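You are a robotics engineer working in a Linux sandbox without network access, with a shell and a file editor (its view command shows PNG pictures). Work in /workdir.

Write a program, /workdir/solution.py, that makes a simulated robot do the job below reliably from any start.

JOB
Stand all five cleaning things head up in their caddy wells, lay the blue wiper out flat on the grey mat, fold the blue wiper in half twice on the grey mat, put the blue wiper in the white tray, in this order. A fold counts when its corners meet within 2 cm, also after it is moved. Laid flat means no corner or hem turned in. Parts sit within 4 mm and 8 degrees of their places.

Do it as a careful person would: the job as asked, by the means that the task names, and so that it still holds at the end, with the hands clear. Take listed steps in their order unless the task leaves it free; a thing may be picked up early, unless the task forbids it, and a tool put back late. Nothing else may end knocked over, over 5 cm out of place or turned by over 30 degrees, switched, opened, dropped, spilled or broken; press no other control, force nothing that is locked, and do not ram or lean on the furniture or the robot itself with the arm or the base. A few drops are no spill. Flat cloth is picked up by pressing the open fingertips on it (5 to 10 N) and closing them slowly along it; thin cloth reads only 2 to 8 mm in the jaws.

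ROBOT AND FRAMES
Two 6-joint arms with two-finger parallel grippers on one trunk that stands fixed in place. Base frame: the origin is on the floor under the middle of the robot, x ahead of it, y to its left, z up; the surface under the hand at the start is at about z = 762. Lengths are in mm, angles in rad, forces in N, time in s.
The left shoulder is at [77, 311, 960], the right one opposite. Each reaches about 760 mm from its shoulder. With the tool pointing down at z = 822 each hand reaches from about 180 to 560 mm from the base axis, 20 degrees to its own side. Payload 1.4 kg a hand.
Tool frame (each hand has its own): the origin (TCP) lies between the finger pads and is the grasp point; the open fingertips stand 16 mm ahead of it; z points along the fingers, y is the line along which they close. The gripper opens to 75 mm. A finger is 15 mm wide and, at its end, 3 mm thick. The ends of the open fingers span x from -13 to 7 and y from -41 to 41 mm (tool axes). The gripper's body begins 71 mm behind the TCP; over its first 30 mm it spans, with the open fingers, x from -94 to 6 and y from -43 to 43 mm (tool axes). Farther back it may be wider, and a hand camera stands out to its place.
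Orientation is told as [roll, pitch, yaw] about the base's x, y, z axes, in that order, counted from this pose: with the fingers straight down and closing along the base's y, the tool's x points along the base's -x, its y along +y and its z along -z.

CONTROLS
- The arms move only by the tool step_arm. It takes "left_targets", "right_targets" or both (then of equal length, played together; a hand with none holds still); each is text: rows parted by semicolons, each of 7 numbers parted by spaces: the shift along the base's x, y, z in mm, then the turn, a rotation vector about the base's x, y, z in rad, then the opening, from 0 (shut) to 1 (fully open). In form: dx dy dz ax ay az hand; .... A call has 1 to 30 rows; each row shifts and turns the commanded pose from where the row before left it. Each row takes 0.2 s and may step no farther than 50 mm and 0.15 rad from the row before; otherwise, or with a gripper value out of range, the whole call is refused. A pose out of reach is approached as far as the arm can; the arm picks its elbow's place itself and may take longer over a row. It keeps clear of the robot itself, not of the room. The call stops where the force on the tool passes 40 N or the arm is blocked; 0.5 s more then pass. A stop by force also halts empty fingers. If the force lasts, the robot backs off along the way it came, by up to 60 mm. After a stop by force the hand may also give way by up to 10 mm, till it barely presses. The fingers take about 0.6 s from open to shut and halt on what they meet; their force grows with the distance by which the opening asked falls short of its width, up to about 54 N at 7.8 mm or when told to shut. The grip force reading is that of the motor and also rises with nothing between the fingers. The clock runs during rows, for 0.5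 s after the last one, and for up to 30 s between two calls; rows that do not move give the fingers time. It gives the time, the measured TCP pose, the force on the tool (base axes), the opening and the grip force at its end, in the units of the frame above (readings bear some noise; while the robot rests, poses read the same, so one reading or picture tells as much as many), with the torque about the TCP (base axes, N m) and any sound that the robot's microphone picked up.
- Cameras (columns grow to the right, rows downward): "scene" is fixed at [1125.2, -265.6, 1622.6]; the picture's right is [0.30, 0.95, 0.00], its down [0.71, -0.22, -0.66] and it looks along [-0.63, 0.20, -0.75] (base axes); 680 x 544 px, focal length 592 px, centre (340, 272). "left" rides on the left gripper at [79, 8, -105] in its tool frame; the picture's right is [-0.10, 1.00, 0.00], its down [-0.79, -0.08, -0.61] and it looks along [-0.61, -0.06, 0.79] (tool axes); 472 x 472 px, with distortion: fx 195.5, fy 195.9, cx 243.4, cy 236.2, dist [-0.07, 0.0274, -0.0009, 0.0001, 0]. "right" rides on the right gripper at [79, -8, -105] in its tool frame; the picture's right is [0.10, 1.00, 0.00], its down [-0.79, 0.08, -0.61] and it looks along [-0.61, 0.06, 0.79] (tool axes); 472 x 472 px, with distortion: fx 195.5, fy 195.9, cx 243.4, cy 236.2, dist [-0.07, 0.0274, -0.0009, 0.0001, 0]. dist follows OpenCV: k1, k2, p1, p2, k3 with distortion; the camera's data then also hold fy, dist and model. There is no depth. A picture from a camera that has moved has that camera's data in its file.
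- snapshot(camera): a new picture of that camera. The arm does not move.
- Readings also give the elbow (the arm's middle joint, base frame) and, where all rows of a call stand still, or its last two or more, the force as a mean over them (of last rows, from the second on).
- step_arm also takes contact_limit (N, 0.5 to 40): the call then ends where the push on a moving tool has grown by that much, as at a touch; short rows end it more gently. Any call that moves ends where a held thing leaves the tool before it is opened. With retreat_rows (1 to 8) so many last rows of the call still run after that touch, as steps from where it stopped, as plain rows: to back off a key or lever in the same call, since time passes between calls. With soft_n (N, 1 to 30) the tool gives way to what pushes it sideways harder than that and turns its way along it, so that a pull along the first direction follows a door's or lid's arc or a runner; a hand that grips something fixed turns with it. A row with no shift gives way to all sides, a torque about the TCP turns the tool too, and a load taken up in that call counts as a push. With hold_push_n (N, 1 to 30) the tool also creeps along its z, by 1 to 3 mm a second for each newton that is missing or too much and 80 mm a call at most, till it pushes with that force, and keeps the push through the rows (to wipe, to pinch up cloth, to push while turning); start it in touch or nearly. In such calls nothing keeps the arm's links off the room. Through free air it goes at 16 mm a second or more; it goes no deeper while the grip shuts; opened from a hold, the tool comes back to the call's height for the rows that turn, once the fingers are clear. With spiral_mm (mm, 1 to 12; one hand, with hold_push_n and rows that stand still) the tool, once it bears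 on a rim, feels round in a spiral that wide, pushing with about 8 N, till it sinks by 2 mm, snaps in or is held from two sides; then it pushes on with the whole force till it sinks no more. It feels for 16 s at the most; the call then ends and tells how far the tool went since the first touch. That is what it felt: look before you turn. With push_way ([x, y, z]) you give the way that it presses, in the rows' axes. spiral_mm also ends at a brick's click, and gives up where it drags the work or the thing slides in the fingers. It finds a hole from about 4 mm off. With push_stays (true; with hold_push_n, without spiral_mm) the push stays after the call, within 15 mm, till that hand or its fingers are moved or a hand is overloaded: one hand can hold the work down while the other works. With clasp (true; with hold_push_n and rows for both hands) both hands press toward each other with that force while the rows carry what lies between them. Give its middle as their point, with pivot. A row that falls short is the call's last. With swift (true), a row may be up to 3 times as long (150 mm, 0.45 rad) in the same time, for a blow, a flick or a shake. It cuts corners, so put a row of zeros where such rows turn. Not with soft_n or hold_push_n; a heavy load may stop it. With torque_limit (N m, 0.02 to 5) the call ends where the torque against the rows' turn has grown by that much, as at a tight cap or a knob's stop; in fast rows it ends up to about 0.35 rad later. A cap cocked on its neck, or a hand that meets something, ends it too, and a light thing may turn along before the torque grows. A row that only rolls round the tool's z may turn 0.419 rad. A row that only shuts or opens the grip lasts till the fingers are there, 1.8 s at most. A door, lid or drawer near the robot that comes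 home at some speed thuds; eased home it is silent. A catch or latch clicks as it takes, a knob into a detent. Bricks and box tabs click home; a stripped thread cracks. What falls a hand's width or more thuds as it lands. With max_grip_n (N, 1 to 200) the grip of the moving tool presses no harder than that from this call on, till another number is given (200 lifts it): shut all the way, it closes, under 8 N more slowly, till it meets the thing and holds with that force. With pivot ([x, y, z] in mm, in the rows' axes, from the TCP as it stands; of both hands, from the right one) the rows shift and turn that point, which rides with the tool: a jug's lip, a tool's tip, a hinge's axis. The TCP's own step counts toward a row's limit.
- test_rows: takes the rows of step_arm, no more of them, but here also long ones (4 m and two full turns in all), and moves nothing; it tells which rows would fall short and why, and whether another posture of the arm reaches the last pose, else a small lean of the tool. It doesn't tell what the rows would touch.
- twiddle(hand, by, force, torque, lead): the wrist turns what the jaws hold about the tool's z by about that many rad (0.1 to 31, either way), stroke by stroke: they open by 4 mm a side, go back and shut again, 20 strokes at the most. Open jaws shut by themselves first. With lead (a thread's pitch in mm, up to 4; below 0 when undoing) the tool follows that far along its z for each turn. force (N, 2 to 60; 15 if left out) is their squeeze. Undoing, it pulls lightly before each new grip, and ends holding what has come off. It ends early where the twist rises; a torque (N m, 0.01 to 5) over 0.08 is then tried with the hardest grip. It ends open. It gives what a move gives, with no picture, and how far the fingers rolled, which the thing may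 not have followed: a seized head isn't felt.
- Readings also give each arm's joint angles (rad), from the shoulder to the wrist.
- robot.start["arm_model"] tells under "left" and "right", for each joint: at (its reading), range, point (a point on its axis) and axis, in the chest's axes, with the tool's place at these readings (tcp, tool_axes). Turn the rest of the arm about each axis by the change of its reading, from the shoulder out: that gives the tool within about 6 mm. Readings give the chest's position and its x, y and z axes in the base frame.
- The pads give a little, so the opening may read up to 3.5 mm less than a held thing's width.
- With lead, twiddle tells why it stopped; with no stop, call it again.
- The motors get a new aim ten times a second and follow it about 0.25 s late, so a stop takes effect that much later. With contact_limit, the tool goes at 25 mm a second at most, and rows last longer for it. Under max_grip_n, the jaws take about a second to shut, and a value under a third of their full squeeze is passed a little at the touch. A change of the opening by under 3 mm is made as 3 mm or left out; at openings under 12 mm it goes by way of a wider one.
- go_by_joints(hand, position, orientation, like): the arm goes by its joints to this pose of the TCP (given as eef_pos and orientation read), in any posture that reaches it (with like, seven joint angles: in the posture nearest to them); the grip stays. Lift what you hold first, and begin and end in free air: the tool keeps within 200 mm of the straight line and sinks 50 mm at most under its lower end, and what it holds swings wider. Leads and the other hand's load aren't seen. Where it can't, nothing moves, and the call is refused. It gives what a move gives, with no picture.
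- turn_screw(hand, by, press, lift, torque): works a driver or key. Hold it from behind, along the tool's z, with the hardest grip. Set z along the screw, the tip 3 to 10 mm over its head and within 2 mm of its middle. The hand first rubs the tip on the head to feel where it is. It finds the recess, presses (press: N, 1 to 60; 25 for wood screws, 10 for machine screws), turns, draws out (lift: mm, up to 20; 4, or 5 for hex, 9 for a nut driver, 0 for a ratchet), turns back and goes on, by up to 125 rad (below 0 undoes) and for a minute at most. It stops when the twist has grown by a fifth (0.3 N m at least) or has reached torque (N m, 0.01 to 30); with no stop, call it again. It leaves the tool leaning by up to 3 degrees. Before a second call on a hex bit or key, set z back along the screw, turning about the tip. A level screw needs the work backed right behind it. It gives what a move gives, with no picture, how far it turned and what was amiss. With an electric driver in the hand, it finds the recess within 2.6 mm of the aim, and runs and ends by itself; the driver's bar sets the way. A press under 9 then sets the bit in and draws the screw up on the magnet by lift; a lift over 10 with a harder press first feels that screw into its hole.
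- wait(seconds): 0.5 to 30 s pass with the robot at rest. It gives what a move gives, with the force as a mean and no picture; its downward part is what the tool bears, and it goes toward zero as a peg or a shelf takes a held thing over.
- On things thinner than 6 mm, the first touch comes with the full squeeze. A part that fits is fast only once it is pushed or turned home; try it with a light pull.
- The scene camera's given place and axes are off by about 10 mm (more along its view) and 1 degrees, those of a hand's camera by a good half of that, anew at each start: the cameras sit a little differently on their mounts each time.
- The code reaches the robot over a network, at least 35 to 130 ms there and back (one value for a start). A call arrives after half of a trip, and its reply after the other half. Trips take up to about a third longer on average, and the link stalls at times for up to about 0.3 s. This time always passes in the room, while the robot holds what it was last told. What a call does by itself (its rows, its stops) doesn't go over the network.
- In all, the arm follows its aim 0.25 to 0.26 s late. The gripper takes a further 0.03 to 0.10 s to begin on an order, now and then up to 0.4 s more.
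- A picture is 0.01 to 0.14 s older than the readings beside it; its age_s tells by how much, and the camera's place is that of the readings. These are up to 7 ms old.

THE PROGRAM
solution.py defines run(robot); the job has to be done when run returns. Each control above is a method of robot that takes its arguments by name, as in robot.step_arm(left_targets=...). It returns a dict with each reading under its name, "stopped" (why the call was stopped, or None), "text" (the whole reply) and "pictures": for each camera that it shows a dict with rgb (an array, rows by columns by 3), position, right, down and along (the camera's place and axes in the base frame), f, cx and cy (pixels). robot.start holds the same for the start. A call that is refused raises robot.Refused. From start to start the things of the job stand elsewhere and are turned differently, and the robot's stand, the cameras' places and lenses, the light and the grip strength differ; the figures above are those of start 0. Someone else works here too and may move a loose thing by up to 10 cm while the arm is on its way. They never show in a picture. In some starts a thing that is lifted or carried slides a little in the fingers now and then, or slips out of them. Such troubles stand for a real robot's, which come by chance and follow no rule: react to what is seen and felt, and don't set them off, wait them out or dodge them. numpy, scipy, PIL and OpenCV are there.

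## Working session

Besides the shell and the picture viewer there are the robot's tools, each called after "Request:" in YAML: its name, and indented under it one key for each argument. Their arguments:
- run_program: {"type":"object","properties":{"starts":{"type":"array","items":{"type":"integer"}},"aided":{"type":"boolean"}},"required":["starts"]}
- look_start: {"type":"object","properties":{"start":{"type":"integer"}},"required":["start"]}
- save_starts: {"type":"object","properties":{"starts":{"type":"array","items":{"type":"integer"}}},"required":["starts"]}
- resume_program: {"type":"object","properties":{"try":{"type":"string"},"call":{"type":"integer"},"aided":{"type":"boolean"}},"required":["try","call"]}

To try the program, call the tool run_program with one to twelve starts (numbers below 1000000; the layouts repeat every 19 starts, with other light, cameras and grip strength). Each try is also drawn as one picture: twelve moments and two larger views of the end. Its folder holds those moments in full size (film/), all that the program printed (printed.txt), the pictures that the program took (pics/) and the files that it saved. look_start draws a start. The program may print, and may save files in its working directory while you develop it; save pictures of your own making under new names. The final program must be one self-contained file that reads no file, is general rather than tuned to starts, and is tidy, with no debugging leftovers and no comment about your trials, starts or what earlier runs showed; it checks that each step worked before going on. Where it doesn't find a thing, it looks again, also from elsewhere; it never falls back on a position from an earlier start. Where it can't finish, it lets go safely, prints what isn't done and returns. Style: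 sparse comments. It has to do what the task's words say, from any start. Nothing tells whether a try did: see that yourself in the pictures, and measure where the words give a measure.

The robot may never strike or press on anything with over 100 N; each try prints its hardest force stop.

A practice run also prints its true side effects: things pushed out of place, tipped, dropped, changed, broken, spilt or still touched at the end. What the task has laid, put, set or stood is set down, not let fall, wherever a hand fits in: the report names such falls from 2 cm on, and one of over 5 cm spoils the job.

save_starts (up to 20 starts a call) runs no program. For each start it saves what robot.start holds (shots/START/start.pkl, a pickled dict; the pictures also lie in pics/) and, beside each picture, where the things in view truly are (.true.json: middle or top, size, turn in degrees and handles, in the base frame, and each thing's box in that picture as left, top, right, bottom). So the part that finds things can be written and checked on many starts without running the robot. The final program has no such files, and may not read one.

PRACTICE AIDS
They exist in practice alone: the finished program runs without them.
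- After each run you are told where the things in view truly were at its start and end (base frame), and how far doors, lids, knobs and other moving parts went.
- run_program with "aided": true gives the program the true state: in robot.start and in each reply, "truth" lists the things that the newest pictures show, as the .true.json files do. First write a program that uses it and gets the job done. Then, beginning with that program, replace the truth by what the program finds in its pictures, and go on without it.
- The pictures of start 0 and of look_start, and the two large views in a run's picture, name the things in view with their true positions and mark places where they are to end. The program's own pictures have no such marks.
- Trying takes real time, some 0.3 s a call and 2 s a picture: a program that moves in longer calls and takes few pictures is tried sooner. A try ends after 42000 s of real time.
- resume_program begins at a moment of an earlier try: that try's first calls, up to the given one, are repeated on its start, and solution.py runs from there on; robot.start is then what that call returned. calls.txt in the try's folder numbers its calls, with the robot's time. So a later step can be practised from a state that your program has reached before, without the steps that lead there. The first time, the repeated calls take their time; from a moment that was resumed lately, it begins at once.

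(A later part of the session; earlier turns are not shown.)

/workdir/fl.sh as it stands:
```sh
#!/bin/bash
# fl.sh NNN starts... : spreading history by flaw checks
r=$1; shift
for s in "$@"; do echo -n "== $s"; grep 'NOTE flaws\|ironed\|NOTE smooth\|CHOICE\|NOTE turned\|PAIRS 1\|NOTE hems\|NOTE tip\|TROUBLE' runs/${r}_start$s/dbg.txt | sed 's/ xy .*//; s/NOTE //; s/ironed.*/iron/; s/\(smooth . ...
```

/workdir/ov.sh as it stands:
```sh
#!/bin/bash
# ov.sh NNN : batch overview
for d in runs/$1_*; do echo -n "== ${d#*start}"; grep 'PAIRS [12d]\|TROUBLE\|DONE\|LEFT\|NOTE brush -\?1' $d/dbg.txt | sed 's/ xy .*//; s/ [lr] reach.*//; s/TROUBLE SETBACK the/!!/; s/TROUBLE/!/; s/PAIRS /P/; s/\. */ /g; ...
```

```bash
cd /workdir && ./ov.sh 142 && ./fl.sh 142 190 192 196 189 2>&1 | cut -c1-220 | head -120
```

```text
== 188 | 196 LEFT [] | 338 P1 [6 5] | 357 Pdrawn [6 4] | 368 P2 [6 6 7 4 9 6] | 392 P2 [5 6 7 3 8 6] | 392 DONE
== 189 | 252 LEFT [] | 376 P1 [5 5] | 394 Pdrawn [3 4] | 404 P2 [3 5 7 6 9 5] | 428 P2 [13 13 18 6 10 5] | 428 !! w doesn't lie folded in tray | 433 P2 [13 13 18 6 10 5] | 465 ! hanging wiper isn't in sight | 583 b-1 | 593 P1 [9 5] | 612 Pdrawn [9 5] | 623 P2 [13 2 4 14 13 3] | 648 P2 [12 4 3 15 14 3] | 648 !! w doesn't lie folded in tray | 653 P2 [12 4 3 15 14 3] | 653 DONE
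== 190 | 208 ! board brush has slipped out of fingers | 256 LEFT [] | 290 ! fingers don't get hold of w | 429 P1 [5 5] | 447 Pdrawn [3 6] | 458 P2 [2 64 67 64 67 18] | 458 !! second fold askew | 623 P1 [7 5] | 642 Pdrawn [16 5] | 652 P2 [16 21 13 6 15 18] | 652 !! second fold askew | 718 ! w hangs folded | 740 ! there is no room for left arm | 847 ! LATE
== 191 | 275 ! flux pen isn't where it was seen | 286 LEFT [] | 415 P1 [4 6] | 433 Pdrawn [4 5] | 444 P2 [2 2 6 4 7 7] | 469 P2 [2 2 7 2 8 7] | 469 DONE
== 192 | 195 LEFT [] | 253 ! there is no room for left arm | 325 ! w hangs folded | 837 P1 [23 44] | 855 Pdrawn [20 43] | 866 P2 [26 27 49 5 41 44] | 890 P2 [13 13 37 4 29 32] | 890 !! w doesn't lie folded in tray | 895 P2 [13 13 37 4 29 32] | 895 ! LATE
== 193 | 195 LEFT [] | 319 P1 [2 7] | 337 Pdrawn [2 5] | 347 P2 [2 16 14 14 13 4] | 372 P2 [1 5 5 5 4 4] | 372 DONE
== 194 | 98 ! gel bottle has slipped out of fingers | 223 LEFT [] | 371 P1 [4 5] | 391 Pdrawn [4 11] | 402 P2 [4 10 10 7 7 4] | 426 P2 [3 8 7 6 6 5] | 426 DONE
== 195 | 219 LEFT [] | 237 ! there is no room for left arm | 370 P1 [10 6] | 389 Pdrawn [7 7] | 400 P2 [1 8 5 9 6 3] | 424 P2 [2 4 4 5 5 1] | 424 DONE
== 196 | 153 ! flux pen has slipped out of fingers | 245 LEFT [] | 307 ! w hangs folded | 327 ! there is no room for left arm | 491 P1 [9 15] | 510 Pdrawn [6 16] | 522 P2 [2 14 23 12 22 12] | 546 P2 [2 14 22 15 23 11] | 546 !! w doesn't lie folded in tray | 551 P2 [2 14 22 15 23 11] | 689 b-1 | 699 P1 [15 6] | 717 Pdrawn [15 24] | 728 P2 [18 16 7 15 15 15] | 728 !! second fold askew | 765 b-1 x2 | 854 P1 [7 5] | 872 Pdrawn [9 21] | 884 P2 [18 15 7 14 14 10] | 908 P2 [21 12 6 19 18 8] | 908 DONE
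== 197 | 187 LEFT [] | 293 P1 [5 5] | 313 Pdrawn [6 4] | 323 P2 [6 8 5 4 4 4] | 347 P2 [3 3 3 3 4 3] | 347 DONE
== 198 | 261 LEFT [] | 326 ! w hangs folded | 454 P1 [3 1] | 472 Pdrawn [6 2] | 483 P2 [6 5 4 1 2 2] | 508 P2 [5 4 3 1 2 1] | 508 DONE
== 199 | 188 LEFT [] | 295 P1 [6 8] | 315 Pdrawn [5 4] | 325 P2 [2 8 5 7 5 4] | 349 P2 [1 5 4 4 3 5] | 349 DONE
== 190 | !the board brush has slipped out of the fingers | HANG#258 | !the fingers don't get hold of the blue wiper | HANG#294 | L281 | hems [0.3, 7.1, 9.4] | hem [2 1] [3 3]
381 17 8 [6 6 5 3] [3 6 3 5] [3.3 3.4 3.5 3.4] true [8 6 6 8] | smooth 0 3 17
402 8 6 [8 5 2 3] [4 4 2 4] [3.2 3.5 3.4 3.4] true [10 5 5 8] | PAIRS 1 [5 5] | !SETBACK the second fold came out askew | HANG#460 | L331 | hems [0.5, 3.2, 6.0] | hem [0 1] [2 2]
539 16 4 [13 4 2 5] [5 5 3 1] [3.7 3.4 3.4 3.5] true [6 6 5 5] | smooth 3 2 16
560 16 5 [12 3 2 4] [3 4 4 3] [3.5 3.4 3.4 3.6] true [5 6 4 5] | smooth 0 3 16
580 3 6 [11 3 2 4] [5 4 3 3] [3.7 3.4 3.5 3.5] true [6 5 2 3] | iron
597 5 6 [10 2 2 4] [4 4 3 2] [3.4 3.4 3.5 3.5] true [5 5 2 3] | PAIRS 1 [7 5] | !SETBACK the second fold came out askew | HANG#654 | L286 | HANG#695 | L223 | !the blue wiper hangs folded | HANG#726 | !there is no room fo
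== 192 | HANG#197 | L307 | HANG#238 | !there is no room for the left arm | HANG#260 | L297 | hems [3.1, 4.5, 6.2] | HANG#304 | L235 | !the blue wiper hangs folded | HANG#332 | L349 | hems [2.1, 4.3, 5.9] | hem [2 1] [7 1
410 30 14 [13 3 16 4] [8 5 20 7] [3.9 3.4 3.7 3.4] true [13 3 38 6] | smooth 1 2 30
431 25 13 [13 2 18 5] [8 3 24 8] [3.9 3.4 3.9 3.3] true [13 3 43 7] | smooth 0 2 25
452 33 13 [11 1 19 2] [5 1 19 6] [4 3.4 3.7 3.4] true [10 3 40 6] | smooth 1 3 20
472 31 10 [8 2 18 6] [4 3 17 10] [4 3.4 3.8 3.4] true [11 2 34 8] | hems [0.9, 2.3] | hem [0 3] [3 6]
508 6 6 [3 3 17 4] [6 3 15 1] [4 3.3 4.2 3.4] true [14 2 28 3] | iron | iron
533 6 3 [4 3 15 1] [5 3 14 1] [3.8 3.3 4.2 3.4] true [10 3 23 4] | turned 1 15 | turned 2 3 | hems [2.0, 9.4] | hem [3 0] [10 11]
602 8 3 [5 8 4 7] [2 8 2 13] [3.3 3.8 3.4 4 ] true [3 7 5 26] | iron
619 7 3 [4 8 4 2] [2 8 2 10] [3.2 3.8 3.4 3.5] true [3 7 5 18] | hems [1.5, 1.9] | hem [1 2] [4 1]
655 26 18 [3 9 13 10] [2 10 8 6] [3.5 3.8 3.5 3.5] true [3 9 8 28] | smooth 0 3 26
674 25 14 [6 8 12 8] [3 9 9 5] [3.5 3.8 3.4 3.4] true [4 8 8 27] | smooth 1 3 22
695 27 13 [2 7 11 10] [1 9 7 7] [3.5 3.8 3.5 3.4] true [5 8 9 28] | HANG#695 | L331 | hems [1.5, 6.9, 10.4] | hem [1 2] [9 2]
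774 10 3 [2 9 5 6] [3 5 5 4] [3 3.8 3.5 3.6] true [3 22 4 6] | smooth 1 3 25
793 2 3 [1 14 2 7] [2 9 2 4] [3.1 3.8 3.5 3.7] true [3 25 3 3] | iron
810 4 2 [1 15 3 6] [1 7 2 5] [3.1 3.9 3.5 3.6] true [4 23 2 4] | PAIRS 1 [23 44] | !SETBACK the blue wiper doesn't lie folded in the tray | !LATE
== 196 | !the flux pen has slipped out of the fingers | HANG#247 | L302 | hems [5.1, 6.7, 8.8] | HANG#286 | L232 | !the blue wiper hangs folded | HANG#314 | !there is no room for the left arm | HANG#334 | L299 | hems [1.
409 15 8 [10 5 14 5] [7 6 13 4] [3.4 3.4 4 3.4] true [7 5 19 3] | smooth 0 2 16
428 18 7 [7 4 12 3] [6 5 10 3] [3.5 3.4 3.7 3.4] true [5 3 16 4] | smooth 3 2 18
447 13 8 [9 4 12 3] [6 4 12 1] [3.6 3.5 3.7 3.4] true [5 3 21 2] | iron
465 10 6 [8 4 7 3] [6 3 10 1] [3.5 3.4 3.3 3.5] true [6 2 21 2] | PAIRS 1 [9 15] | !SETBACK the blue wiper doesn't lie folded in the tray | HANG#553 | L324 | hems [1.3, 11.1, 12.3] | hem [2 3] [1 7]
631 12 6 [6 1 13 3] [14 2 8 3] [3.8 3.3 3.7 3.5] true [22 2 13 6] | iron | iron
655 14 4 [3 1 13 5] [11 2 9 2] [3.6 3.3 3.7 3.6] true [19 3 20 5] | smooth 1 3 16
674 7 3 [3 2 13 6] [7 3 8 3] [3.7 3.4 3.7 3.7] true [16 3 19 4] | PAIRS 1 [15 6] | !SETBACK the second fold came out askew | HANG#730 | L332 | hems [1.1, 5.3, 6.0] | hem [2 3] [1 6]
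809 15 4 [2 1 9 7] [10 1 6 6] [3.8 3.3 3.5 3.7] true [20 4 11 8] | iron
826 13 4 [2 1 8 7] [11 1 6 5] [3.8 3.3 3.5 3.6] true [20 4 11 7] | PAIRS 1 [7 5]
== 189 | HANG#254 | L286 | hems [0.6, 5.2, 12.1] | hem [2 1] [1 2]
330 19 7 [5 5 2 1] [3 4 2 1] [3.4 3.3 3.4 3.3] true [3 5 9 7] | smooth 3 2 19
349 6 7 [5 4 3 4] [4 3 2 4] [3.4 3.5 3.5 3.3] true [3 6 7 7] | PAIRS 1 [5 5] | !SETBACK the blue wiper doesn't lie folded in the tray | HANG#435 | L283 | !the hanging wiper isn't in sight | HANG#472 | L316 | hems [0.8, 9
550 22 5 [10 3 1 4] [12 4 2 4] [4.3 3.3 3.4 3.5] true [17 2 9 3] | iron
567 16 4 [7 3 1 5] [7 3 1 4] [3.7 3.3 3.4 3.4] true [11 4 5 4] | PAIRS 1 [9 5] | !SETBACK the blue wiper doesn't lie folded in the tray
```

```bash
cd /workdir && wc src/*.py
```

```text
   148   1002   7901 src/arm.py
   116    716   5705 src/cam.py
   630   4591  37311 src/cloth.py
   106    894   7236 src/debug.py
    19    151   1177 src/exp_b.py
    20    201   1560 src/exp_t.py
     6     21    212 src/exp_v.py
    17    149   1224 src/exp_z.py
   114    832   6115 src/find.py
   254   1809  14759 src/folds.py
    81    223   1722 src/geom.py
    86    605   4557 src/kin.py
    32    126   1655 src/lab.py
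    54    238   2146 src/main.py
    38    271   2099 src/models.py
   151   1156   8872 src/plan.py
   297   1846  16242 src/rig.py
   176   1220   9389 src/shape.py
    99    667   5568 src/sheet.py
    61    346   2608 src/space.py
   320   2223  18548 src/stow.py
  2825  19287 156606 total
```

```bash
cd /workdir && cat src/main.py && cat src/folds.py
```

```text
def prepare(rig):
    """Finds the mat and the tray, and measures both arms against the mat."""
    if not rig.find_mat():
        rig.park()
        if not rig.find_mat():
            raise Trouble("the grey mat isn't in sight")
    rig.park(rig.left)
    for arm in (rig.right, rig.left):
        rig.calibrate(arm)
        e = arm.error; log(arm.side, len(arm.sightings), len(arm.tips), np.degrees(e[:6]), e[6:9], np.degrees(e[9:12]), e[12:15], np.degrees(e[15:18]))  #DBG
        rig.park(arm)
    locate_tray(rig)
    checkpoint(rig, "cal")  #DBG


def work(rig, undone):
    """Does the job, striking each step off the list once the pictures show it done."""
    if not RESUME: prepare(rig)  #DBG
    if "stage" not in STATE.get("more", {}): left = Stower(rig).stow_all(); log("LEFT", left); seats(rig)  #DBG
    else: left = []  #DBG
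    """  #DBG
    prepare(rig)
    left = Stower(rig).stow_all()
    """  #DBG
    if left:
        raise Trouble("not in the caddy: " + ", ".join(left))
    del undone[0]
    folder = Folder(rig)
    folder.__dict__.update(STATE.get("more", {}))  #DBG
    try:
        folder.finish()
        while log("NOTE DONE") or rig.reply["t"] < CYCLE: folder.stage, folder.layered = 0, True; folder.finish()  #DBG
    finally:
        del undone[:folder.stage]


def run(robot):
    undone = ["standing the cleaning things in their wells", "laying the blue wiper out flat", "the first fold",
              "the second fold", "putting the blue wiper in the tray"]
    rig, STATE["more"] = restore(robot) if RESUME else (Rig(Spy(robot)), {})  #DBG
    """  #DBG
    rig = Rig(robot)
    """  #DBG
    try:
        work(rig, undone)
    except (Trouble, robot.Refused) as trouble:
        print(f"Stopped: {trouble}.")
        log("TROUBLE END", trouble, why())  #DBG
        with suppress(Trouble, robot.Refused):
            rig.park()
    except Late: log("TROUBLE LATE")  #DBG
    except Exception: import traceback; log(traceback.format_exc()[-700:]); print("EXCEPTION")  #DBG
    log("NOTE END", len(undone)); dump(rig)  #DBG
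    print("Not done: " + "; ".join(undone) + "." if undone else "The job is done.")
def blade(tip, course, pitch, gap=0.0, flip=0.0):
    """The hand on its side, pointing along the course, with its lower fingertip at this point; then turned over about x."""
    T = at_tip(vec(*tip), rot(-flip * X) @ tool_pose((0, 0, 0), course - np.pi / 2, np.pi / 2 - pitch, course)[:3, :3])
    return shifted(T, gap / 2 * T[:3, 1])


def frame_at(point, left):
    return pose(point, rot((bearing(left) - np.pi / 2) * Z))


def top_falls_short(view, corners):
    """Whether a shadow on the packet shows the top layer's hem well inside the left edge, or its corner turned in."""
    frame = frame_at(corners[2], np.cross(Z, corners[2] - corners[3]))
    shade = lambda x, y: np.log(1 + view.sample(view.project(apply(frame, -x[..., None] * X - y[..., None] * Y))).sum(-1))
    runs = np.linspace(12, 118, 40)
    lines = np.array([depth + slope * runs for depth in range(13, 45) for slope in np.linspace(-0.1, 0.1, 15) if depth + 147 * slope > 6])
    line = np.median((shade(runs, lines - 4) + shade(runs, lines + 3)) / 2 - shade(runs, lines), axis=1).max()
    corner = shade(*np.mgrid[3:32, 3:32])
    log("NOTE shadows %.3f %.2f" % (line, np.median(corner) - corner.min()))  #DBG
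    return line > 0.03 or np.median(corner) - corner.min() > 0.45


class Folder(Wiper):
    """Folds the blue wiper and puts it away."""

    COURSES = (1.15, 1.3, 1.45, 1.57)

    def __init__(self, rig):
        super().__init__(rig)
        self.stage = 0

    @staticmethod
    def lying_down(tip):
        return [blade(tip + shift, *rest) for shift, *rest in ((8 * Z, 0.35, 0.6), (vec(4, 0, 6), 0.45, 0.55, 66))]

    @staticmethod
    def furrow(far_right, course):
        """The lower finger's way along under the strip's right end."""
        spots = (((-130, 20, 4), 0.8, 0.52), ((-129, 18, 3), course, 0.44), ((-63, 18, 3), course, 0.44), ((-60, 25, 4), course, 0.44))
        return [far_right @ blade(*spot, 66) for spot in spots]

    def fold_once(self):
        """Lays the wiper down doubled, with the crease toward the robot; the right hand's lower finger stays under it."""
        rig, arm = self.rig, self.right
        corners = np.array([(x, y, 0) for x in (-15, 137) for y in (-149, 149)])
        places = itertools.product(self.COURSES[:3], (0.1, 0.2, 0), (15, 25, 5, -5, -20), (375, 350, 400))
        ends = ((course, pose((x, self.mat[1] + dy, MAT_TOP), rot(turn * Z))) for course, turn, dy, x in places)
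        ends = [end for course, end in ends if self.on_mat(apply(end, corners), 10)
                and rig.allows({arm: end @ (self.lying_down(-128 * Y) + self.furrow(pose((140, -158, 0)), course))}, 4, gap=66)]
        self.lift_ridge(0.507)
        self.lay_doubled(self.sideways, SIDE / 2 - 14, ends)
        frame = frame_at(vec(*tip_of(arm.aim)[:2], MAT_TOP), self.left.tip - arm.tip)
        self.slip_off(self.left)
        rig.park(self.left)
        shut, opened = frame @ self.lying_down(0 * Y)
        rig.move({arm: shut}, 10)
        rig.play({arm: between(shut, opened, 8)}, {arm: np.linspace(0, 66 / 75, 9)[1:]})
        STATE["tag"] = "half"; rig.look("right")  #DBG
        sheet = self.glance(MAT_TOP + 2)
        expected = (np.abs(apply(inv(frame), sheet.GRID)[..., :2] - (62, 127)) < (SIDE / 4, SIDE / 2)).all(-1)
        sheet.blue[expected & ~sheet.shown] = 1
        sheet.trace()
        size, _, blunt = sheet.misfit(SIDE, SIDE / 2)
        pairs(self, 1); log("NOTE misfit", round(size), round(_), blunt.round(), self.on_mat(), (arm.tip - self.mat * Y).round(), round(bearing(frame[:3, 0]), 2))  #DBG
        if size > 25 or blunt[1:].max() > 18 or not self.on_mat(margin=-12):
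            raise Trouble("the first fold came out askew")

    def slide(self, poses, lag=0 * Z):
        """Feels for the mat with the lower finger and slides it along there."""
        rig, arm = self.rig, self.right
        self.holds[arm] = None
        for _ in range(4):
            rig.move({arm: shifted(arm.pushing(poses[0], -1.2 * Z), lag)}, 7)
            sunk = MAT_TOP + 3 + lag[2] - arm.tip[2]
            if sunk < 1.5:
                break
            lag = lag - min(sunk, 6) * Z
        if not rig.move({arm: [shifted(arm.pushing(T, -1.2 * Z), lag) for T in poses[1:]]}, 7):
            raise Trouble("the finger doesn't get under the blue wiper")
        STATE["tag"] = "under"; log("NOTE under", arm.tip - tip_of(poses[-1]), arm.force, lag)  #DBG

    def clamp(self, T):
        """Shuts the hand on what lies on its lower finger."""
        rig, arm = self.rig, self.right
        shut = shifted(T, 15 * Z - arm.opening * 75 / 2 * T[:3, 1])
        shut = at_tip(tip_of(shut), shut[:3, :3] @ rot(0.05 * X))
        rig.play({arm: between(arm.aim, shut, 7)}, {arm: np.linspace(arm.opening, 0, 8)[1:]})
        rig.grip({arm: 0.0})
        STATE["tag"] = "shut"; rig.look("right"); log("NOTE clamp", arm.gap)  #DBG
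        self.check_holds()

    def plough(self):
        """Slides the lower finger from the crease to beyond the middle of the strip's right end, and clamps it there."""
        rig, arm = self.rig, self.right
        _, far_right, far_left, _ = self.sheet.quad()
        frame = frame_at(far_right, far_left - far_right)
        course = max(self.COURSES, key=lambda course: min(1, rig.clearance({arm: self.furrow(frame, course)}, 66).min()))
        hem = lambda sheet: sheet.edge_point(apply(frame, 25 * Y), frame[:3, 0]) @ frame[:3, 0]
        poses, before = self.furrow(frame, course), hem(self.sheet)
        try:
            if pin := self.choose({self.left: easiest(self.left, apply(frame, vec(-70, 140, 3)))}):
                self.press(pin)
            self.slide(poses)
            rig.look("right")  #DBG
        finally:
            rig.park(self.left)
        STATE["tag"] = "end"  #DBG
        pushed = np.clip(hem(self.glance(MAT_TOP + 2)) - before, 0, 30)
        log("NOTE pushed", bool(pin), round(hem(self.sheet) - before, 1))  #DBG
        self.clamp(poses[-1])
        return frame @ pose(pushed * vec(1, 0.45, 0)), course

    def trailing(self, left):
        """The frame of the two corners at the strip's trailing end, going by its crease."""
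        sheet = self.glance(MAT_TOP + 2)
        sheet.clear((sheet.GRID - self.right.tip) @ left < 100)
        STATE["tag"] = "drawn"  #DBG
        sheet.refine(self.close_view(self.left, sheet.middle + 30 * left), sheet.middle + 30 * left, 160)
        self.rig.park(self.left)
        near_right, _, far_left, near_left = sheet.quad()
        frame = frame_at(near_left, near_left - near_right) @ pose(146 * X)
        pairs(self, "drawn"); LOG[-1]["frame"] = frame; log("NOTE trailing", apply(inv(frame), far_left).round(), sheet.misfit(SIDE, SIDE)[2].round())  #DBG
        seen = apply(inv(frame), far_left)
        if norm(seen) > 14 or np.linalg.norm(sheet.ring - far_left, axis=1).min() > 16:
            raise Trouble("the first fold came out askew")
        # Where even the outer corner falls short, the other one falls shorter.
        return frame @ pose(np.clip(seen * (2, 0.7, 0), (-9, 0, 0), (0, 5, 0)))

    def fold_again(self):
        """Clamps the strip's right end, draws the strip within reach and turns the end over like a page."""
        rig, arm = self.rig, self.right
        frame, course = self.plough()
        x, depth, _ = apply(inv(frame), arm.tip)
        if x < -80:
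            raise Trouble("the finger doesn't get under the blue wiper")
        turn = ((-252, 42, 0.6), (-219, 58, 1.2), (-174, 62, 1.55), (-124, 62, 1.55), (-66, 50, 1.3), (-3 - depth, 22, 1.1))
        arc = lambda frame: [frame @ blade((x, y, z), course, 0.47, 0, flip) for y, z, flip in turn]
        back = next((back for back in range(0, 170, 10) if arm.reaches(arc(frame @ pose((SIDE - 28 - back) * Y))[-3:], 0).all()), 170)
        log("NOTE course", course, "back", back, "x", round(x), round(depth)); LOG[-1]["clamp"] = (x, depth)  #DBG
        if back:
            self.carry({arm: [frame @ blade((x, y, 36), course, 0.47) for y in (25, 30 - back)]}, 14)
        frame = self.trailing(frame[:3, 1])
        self.carry({arm: arc(frame)}, 15)
        rig.settle({arm: arc(frame)[-1]}, 2, 2)
        STATE["tag"] = "arc"; rig.look("scene"); log("NOTE arc", apply(inv(frame), arm.tip))  #DBG
        rig.play({arm: leaned(arm, between(arm.aim, shifted(arm.aim, 30 * frame[:3, 1] + 12 * Z), 5))}, {arm: np.linspace(0.15, 0.7, 5)})
        self.withdraw(arm)
        neat = self.folded()
        log("NOTE quad", apply(inv(frame), self.sheet.quad())[:, :2].round().astype(int).tolist())  #DBG
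        if not (neat and self.on_mat(margin=-12)) or np.abs(apply(inv(frame), self.sheet.quad()[2]) - 1.5 * Y).max() > 11:
            raise Trouble("the second fold came out askew")

    def close_view(self, arm, point):
        rig, way = self.rig, bearing(point - arm.chain.base)
        poses = (tool_pose(point, way / 2, lean, way) @ pose((-30, 0, -distance)) for distance in (110, 160, 210) for lean in np.arange(0, 1.1, 0.05))
        goal = next((T for T in poses if rig.allows({arm: [T]}, 30 if self.holds else 15, gap=75)), None)
        if goal is None:
            return rig.look("scene")
        rig.travel(arm, goal, 1.0)
        rig.wait(0.5)
        return rig.learn(arm)

    def folded(self, z=MAT_TOP + 4):
        sheet = self.survey(z)
        STATE["tag"] = "packet"  #DBG
        view = self.close_view(self.right, sheet.middle)
        sheet.refine(view, sheet.middle, 150)
        size, stray, blunt = sheet.misfit(SIDE / 2, SIDE / 2)
        pairs(self, 2); log("NOTE misfit", round(size), round(stray), blunt.round(), self.on_mat())  #DBG
        return size < 17 and stray < 14 and (blunt < (18, 18, 10.5, 18)).all() and not top_falls_short(view, sheet.quad() + (z + 1.5 - MAT_TOP) * Z)

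    def scoop(self, wanted):
        """Clamps all four layers of the packet at its second crease, with the hand as near to this course as there is room."""
        rig, arm = self.rig, self.right
        near_right, far_right, far_left, near_left = self.sheet.quad()
        frame = frame_at((near_right + far_right) / 2, far_left + near_left - far_right - near_right)
        courses = sorted((0.85, 1.0, *self.COURSES), key=lambda course: abs(course - wanted))
        for pitch, course in itertools.product((0.39, 0.46, 0.53), courses):
            way = [frame @ blade(((depth - 44) / np.tan(max(course, 1.15)), depth, 2), course, pitch, 66) for depth in (-20, -10, 47)]
            if rig.allows({arm: way}, 3, gap=66):
                break
        else:
            raise Trouble("there is no room to take the folded wiper")
        log("NOTE scoop", pitch, course)  #DBG
        rig.travel(arm, shifted(way[0], 50 * Z), 66 / 75)
        self.slide(way, self.lower({arm: way[0]})[arm])
        rig.look("right")  #DBG
        self.clamp(way[-1])
        return frame[:3, 1], course

    def put_away(self):
        """Trails the packet low, crease first, over the tray's rim and draws the finger out from under it."""
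        rig, arm = self.rig, self.right
        rig.park()
        tray = locate_tray(rig)
        tray = pose(vec(*tray[:2, 3], TABLE + 4), rot(wrap(4 * bearing(tray[:3, 0])) / 4 * Z))
        held = lambda frame, spot, course, flip=0.5: frame @ blade(spot, course, 0, 0, flip)
        # The hand turns the packet so that its open edges trail, as far as the wrist allows.
        turned = lambda frame, spots, most: next((c for c in np.arange(most, 0.6, -0.05) if arm.reaches([held(frame, spot, c) for spot in spots]).all()), 0.6)
        final = turned(tray, ((0, 185, 30), (0, -50, 30)), 1.25)
        left, course = self.scoop(final - 0.05)
        start, gate, final = vec(*arm.tip[:2], MAT_TOP), apply(tray, 185 * Y), min(final, course + 0.1)
        spots = [start + share * level(gate - start) + 35 * Z for share in (0.3, 0.65)]
        self.carry({arm: [held(frame_at(start, left), (0, -15, 35), course),
                          *(held(np.eye(4), spot, turned(np.eye(4), [spot], course + bearing(start - gate) - np.pi / 2)) for spot in spots),
                          held(tray, (0, 185, 40), final), held(tray, (0, 135, 42), final)]}, 16)
        STATE["tag"] = "gate"; rig.look("scene")  #DBG
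        self.carry({arm: [held(tray, (0, 90, 42), final), held(tray, (0, 45, 38), final)]}, 16)
        ring = apply(inv(tray), self.glance(TABLE + 27).ring)
        tip = apply(inv(tray), arm.tip)
        x = np.clip(tip[0] - (ring[:, 0].min() + ring[:, 0].max()) / 2, -25, 25)
        y = np.clip(tip[1] - ring[:, 1].max() + max(72, np.ptp(ring[:, 1]) / 2), -62, 0)
        log("NOTE over rim", tip.round(), ring[:, :2].min(0), ring[:, :2].max(0), round(x), round(y), course, round(final, 2))  #DBG
        ways = ({arm: [held(tray, (x, y, 22), final, flip), held(tray, (x - 25, y - 55, 46), final, flip)]} for flip in (0.5, 0.65, 0.8, 0.95))
        down, out = self.first_allowed(ways, None, 6)[arm]
        self.carry({arm: down}, 14)
        STATE["tag"] = "down"; rig.look("scene")  #DBG
        rig.play({arm: leaned(arm, between(down, out, 8))}, {arm: 0.35})
        self.withdraw(arm)
        if not (self.folded(TABLE + 8) and self.in_tray()):
            raise Trouble("the blue wiper doesn't lie folded in the tray")

    def in_tray(self):
        ring = apply(inv(self.rig.solids["tray"].pose), self.sheet.ring)[:, :2]
        log("NOTE in tray", ring.min(0), ring.max(0))  #DBG
        return np.abs(ring).max() < 118

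    def finish(self):
        """Goes through the stages, and begins anew where the folds have come apart."""
        stages, setbacks, again = (self.spread, self.fold_once, self.fold_again, self.put_away), 0, False
        if self.stage == 2: self.glance(MAT_TOP + 2); self.holds[self.right] = None  #DBG
        elif self.stage == 3: self.folded()  #DBG
        elif self.stage: self.survey()  #DBG
        while self.stage < len(stages):
            checkpoint(self.rig, "stage%d" % self.stage, stage=self.stage, layered=self.layered)  #DBG
            try:
                stages[self.stage]()
                self.stage += 1
            except Trouble as trouble:  #DBG
                log("TROUBLE SETBACK", trouble, why())  #DBG
                """  #DBG
            except Trouble:
                """  #DBG
                self.let_go()
                setbacks += 1
                if setbacks > 10 or not self.stage:
                    raise
                worth_a_look, again = self.stage == 3 and not again, False
                with suppress(Trouble):
                    again = worth_a_look and self.folded()
                if not again:
                    self.stage, self.layered, self.doubled = 0, self.stage > 1, self.stage == 1
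                elif self.in_tray():
                    self.stage += 1
```

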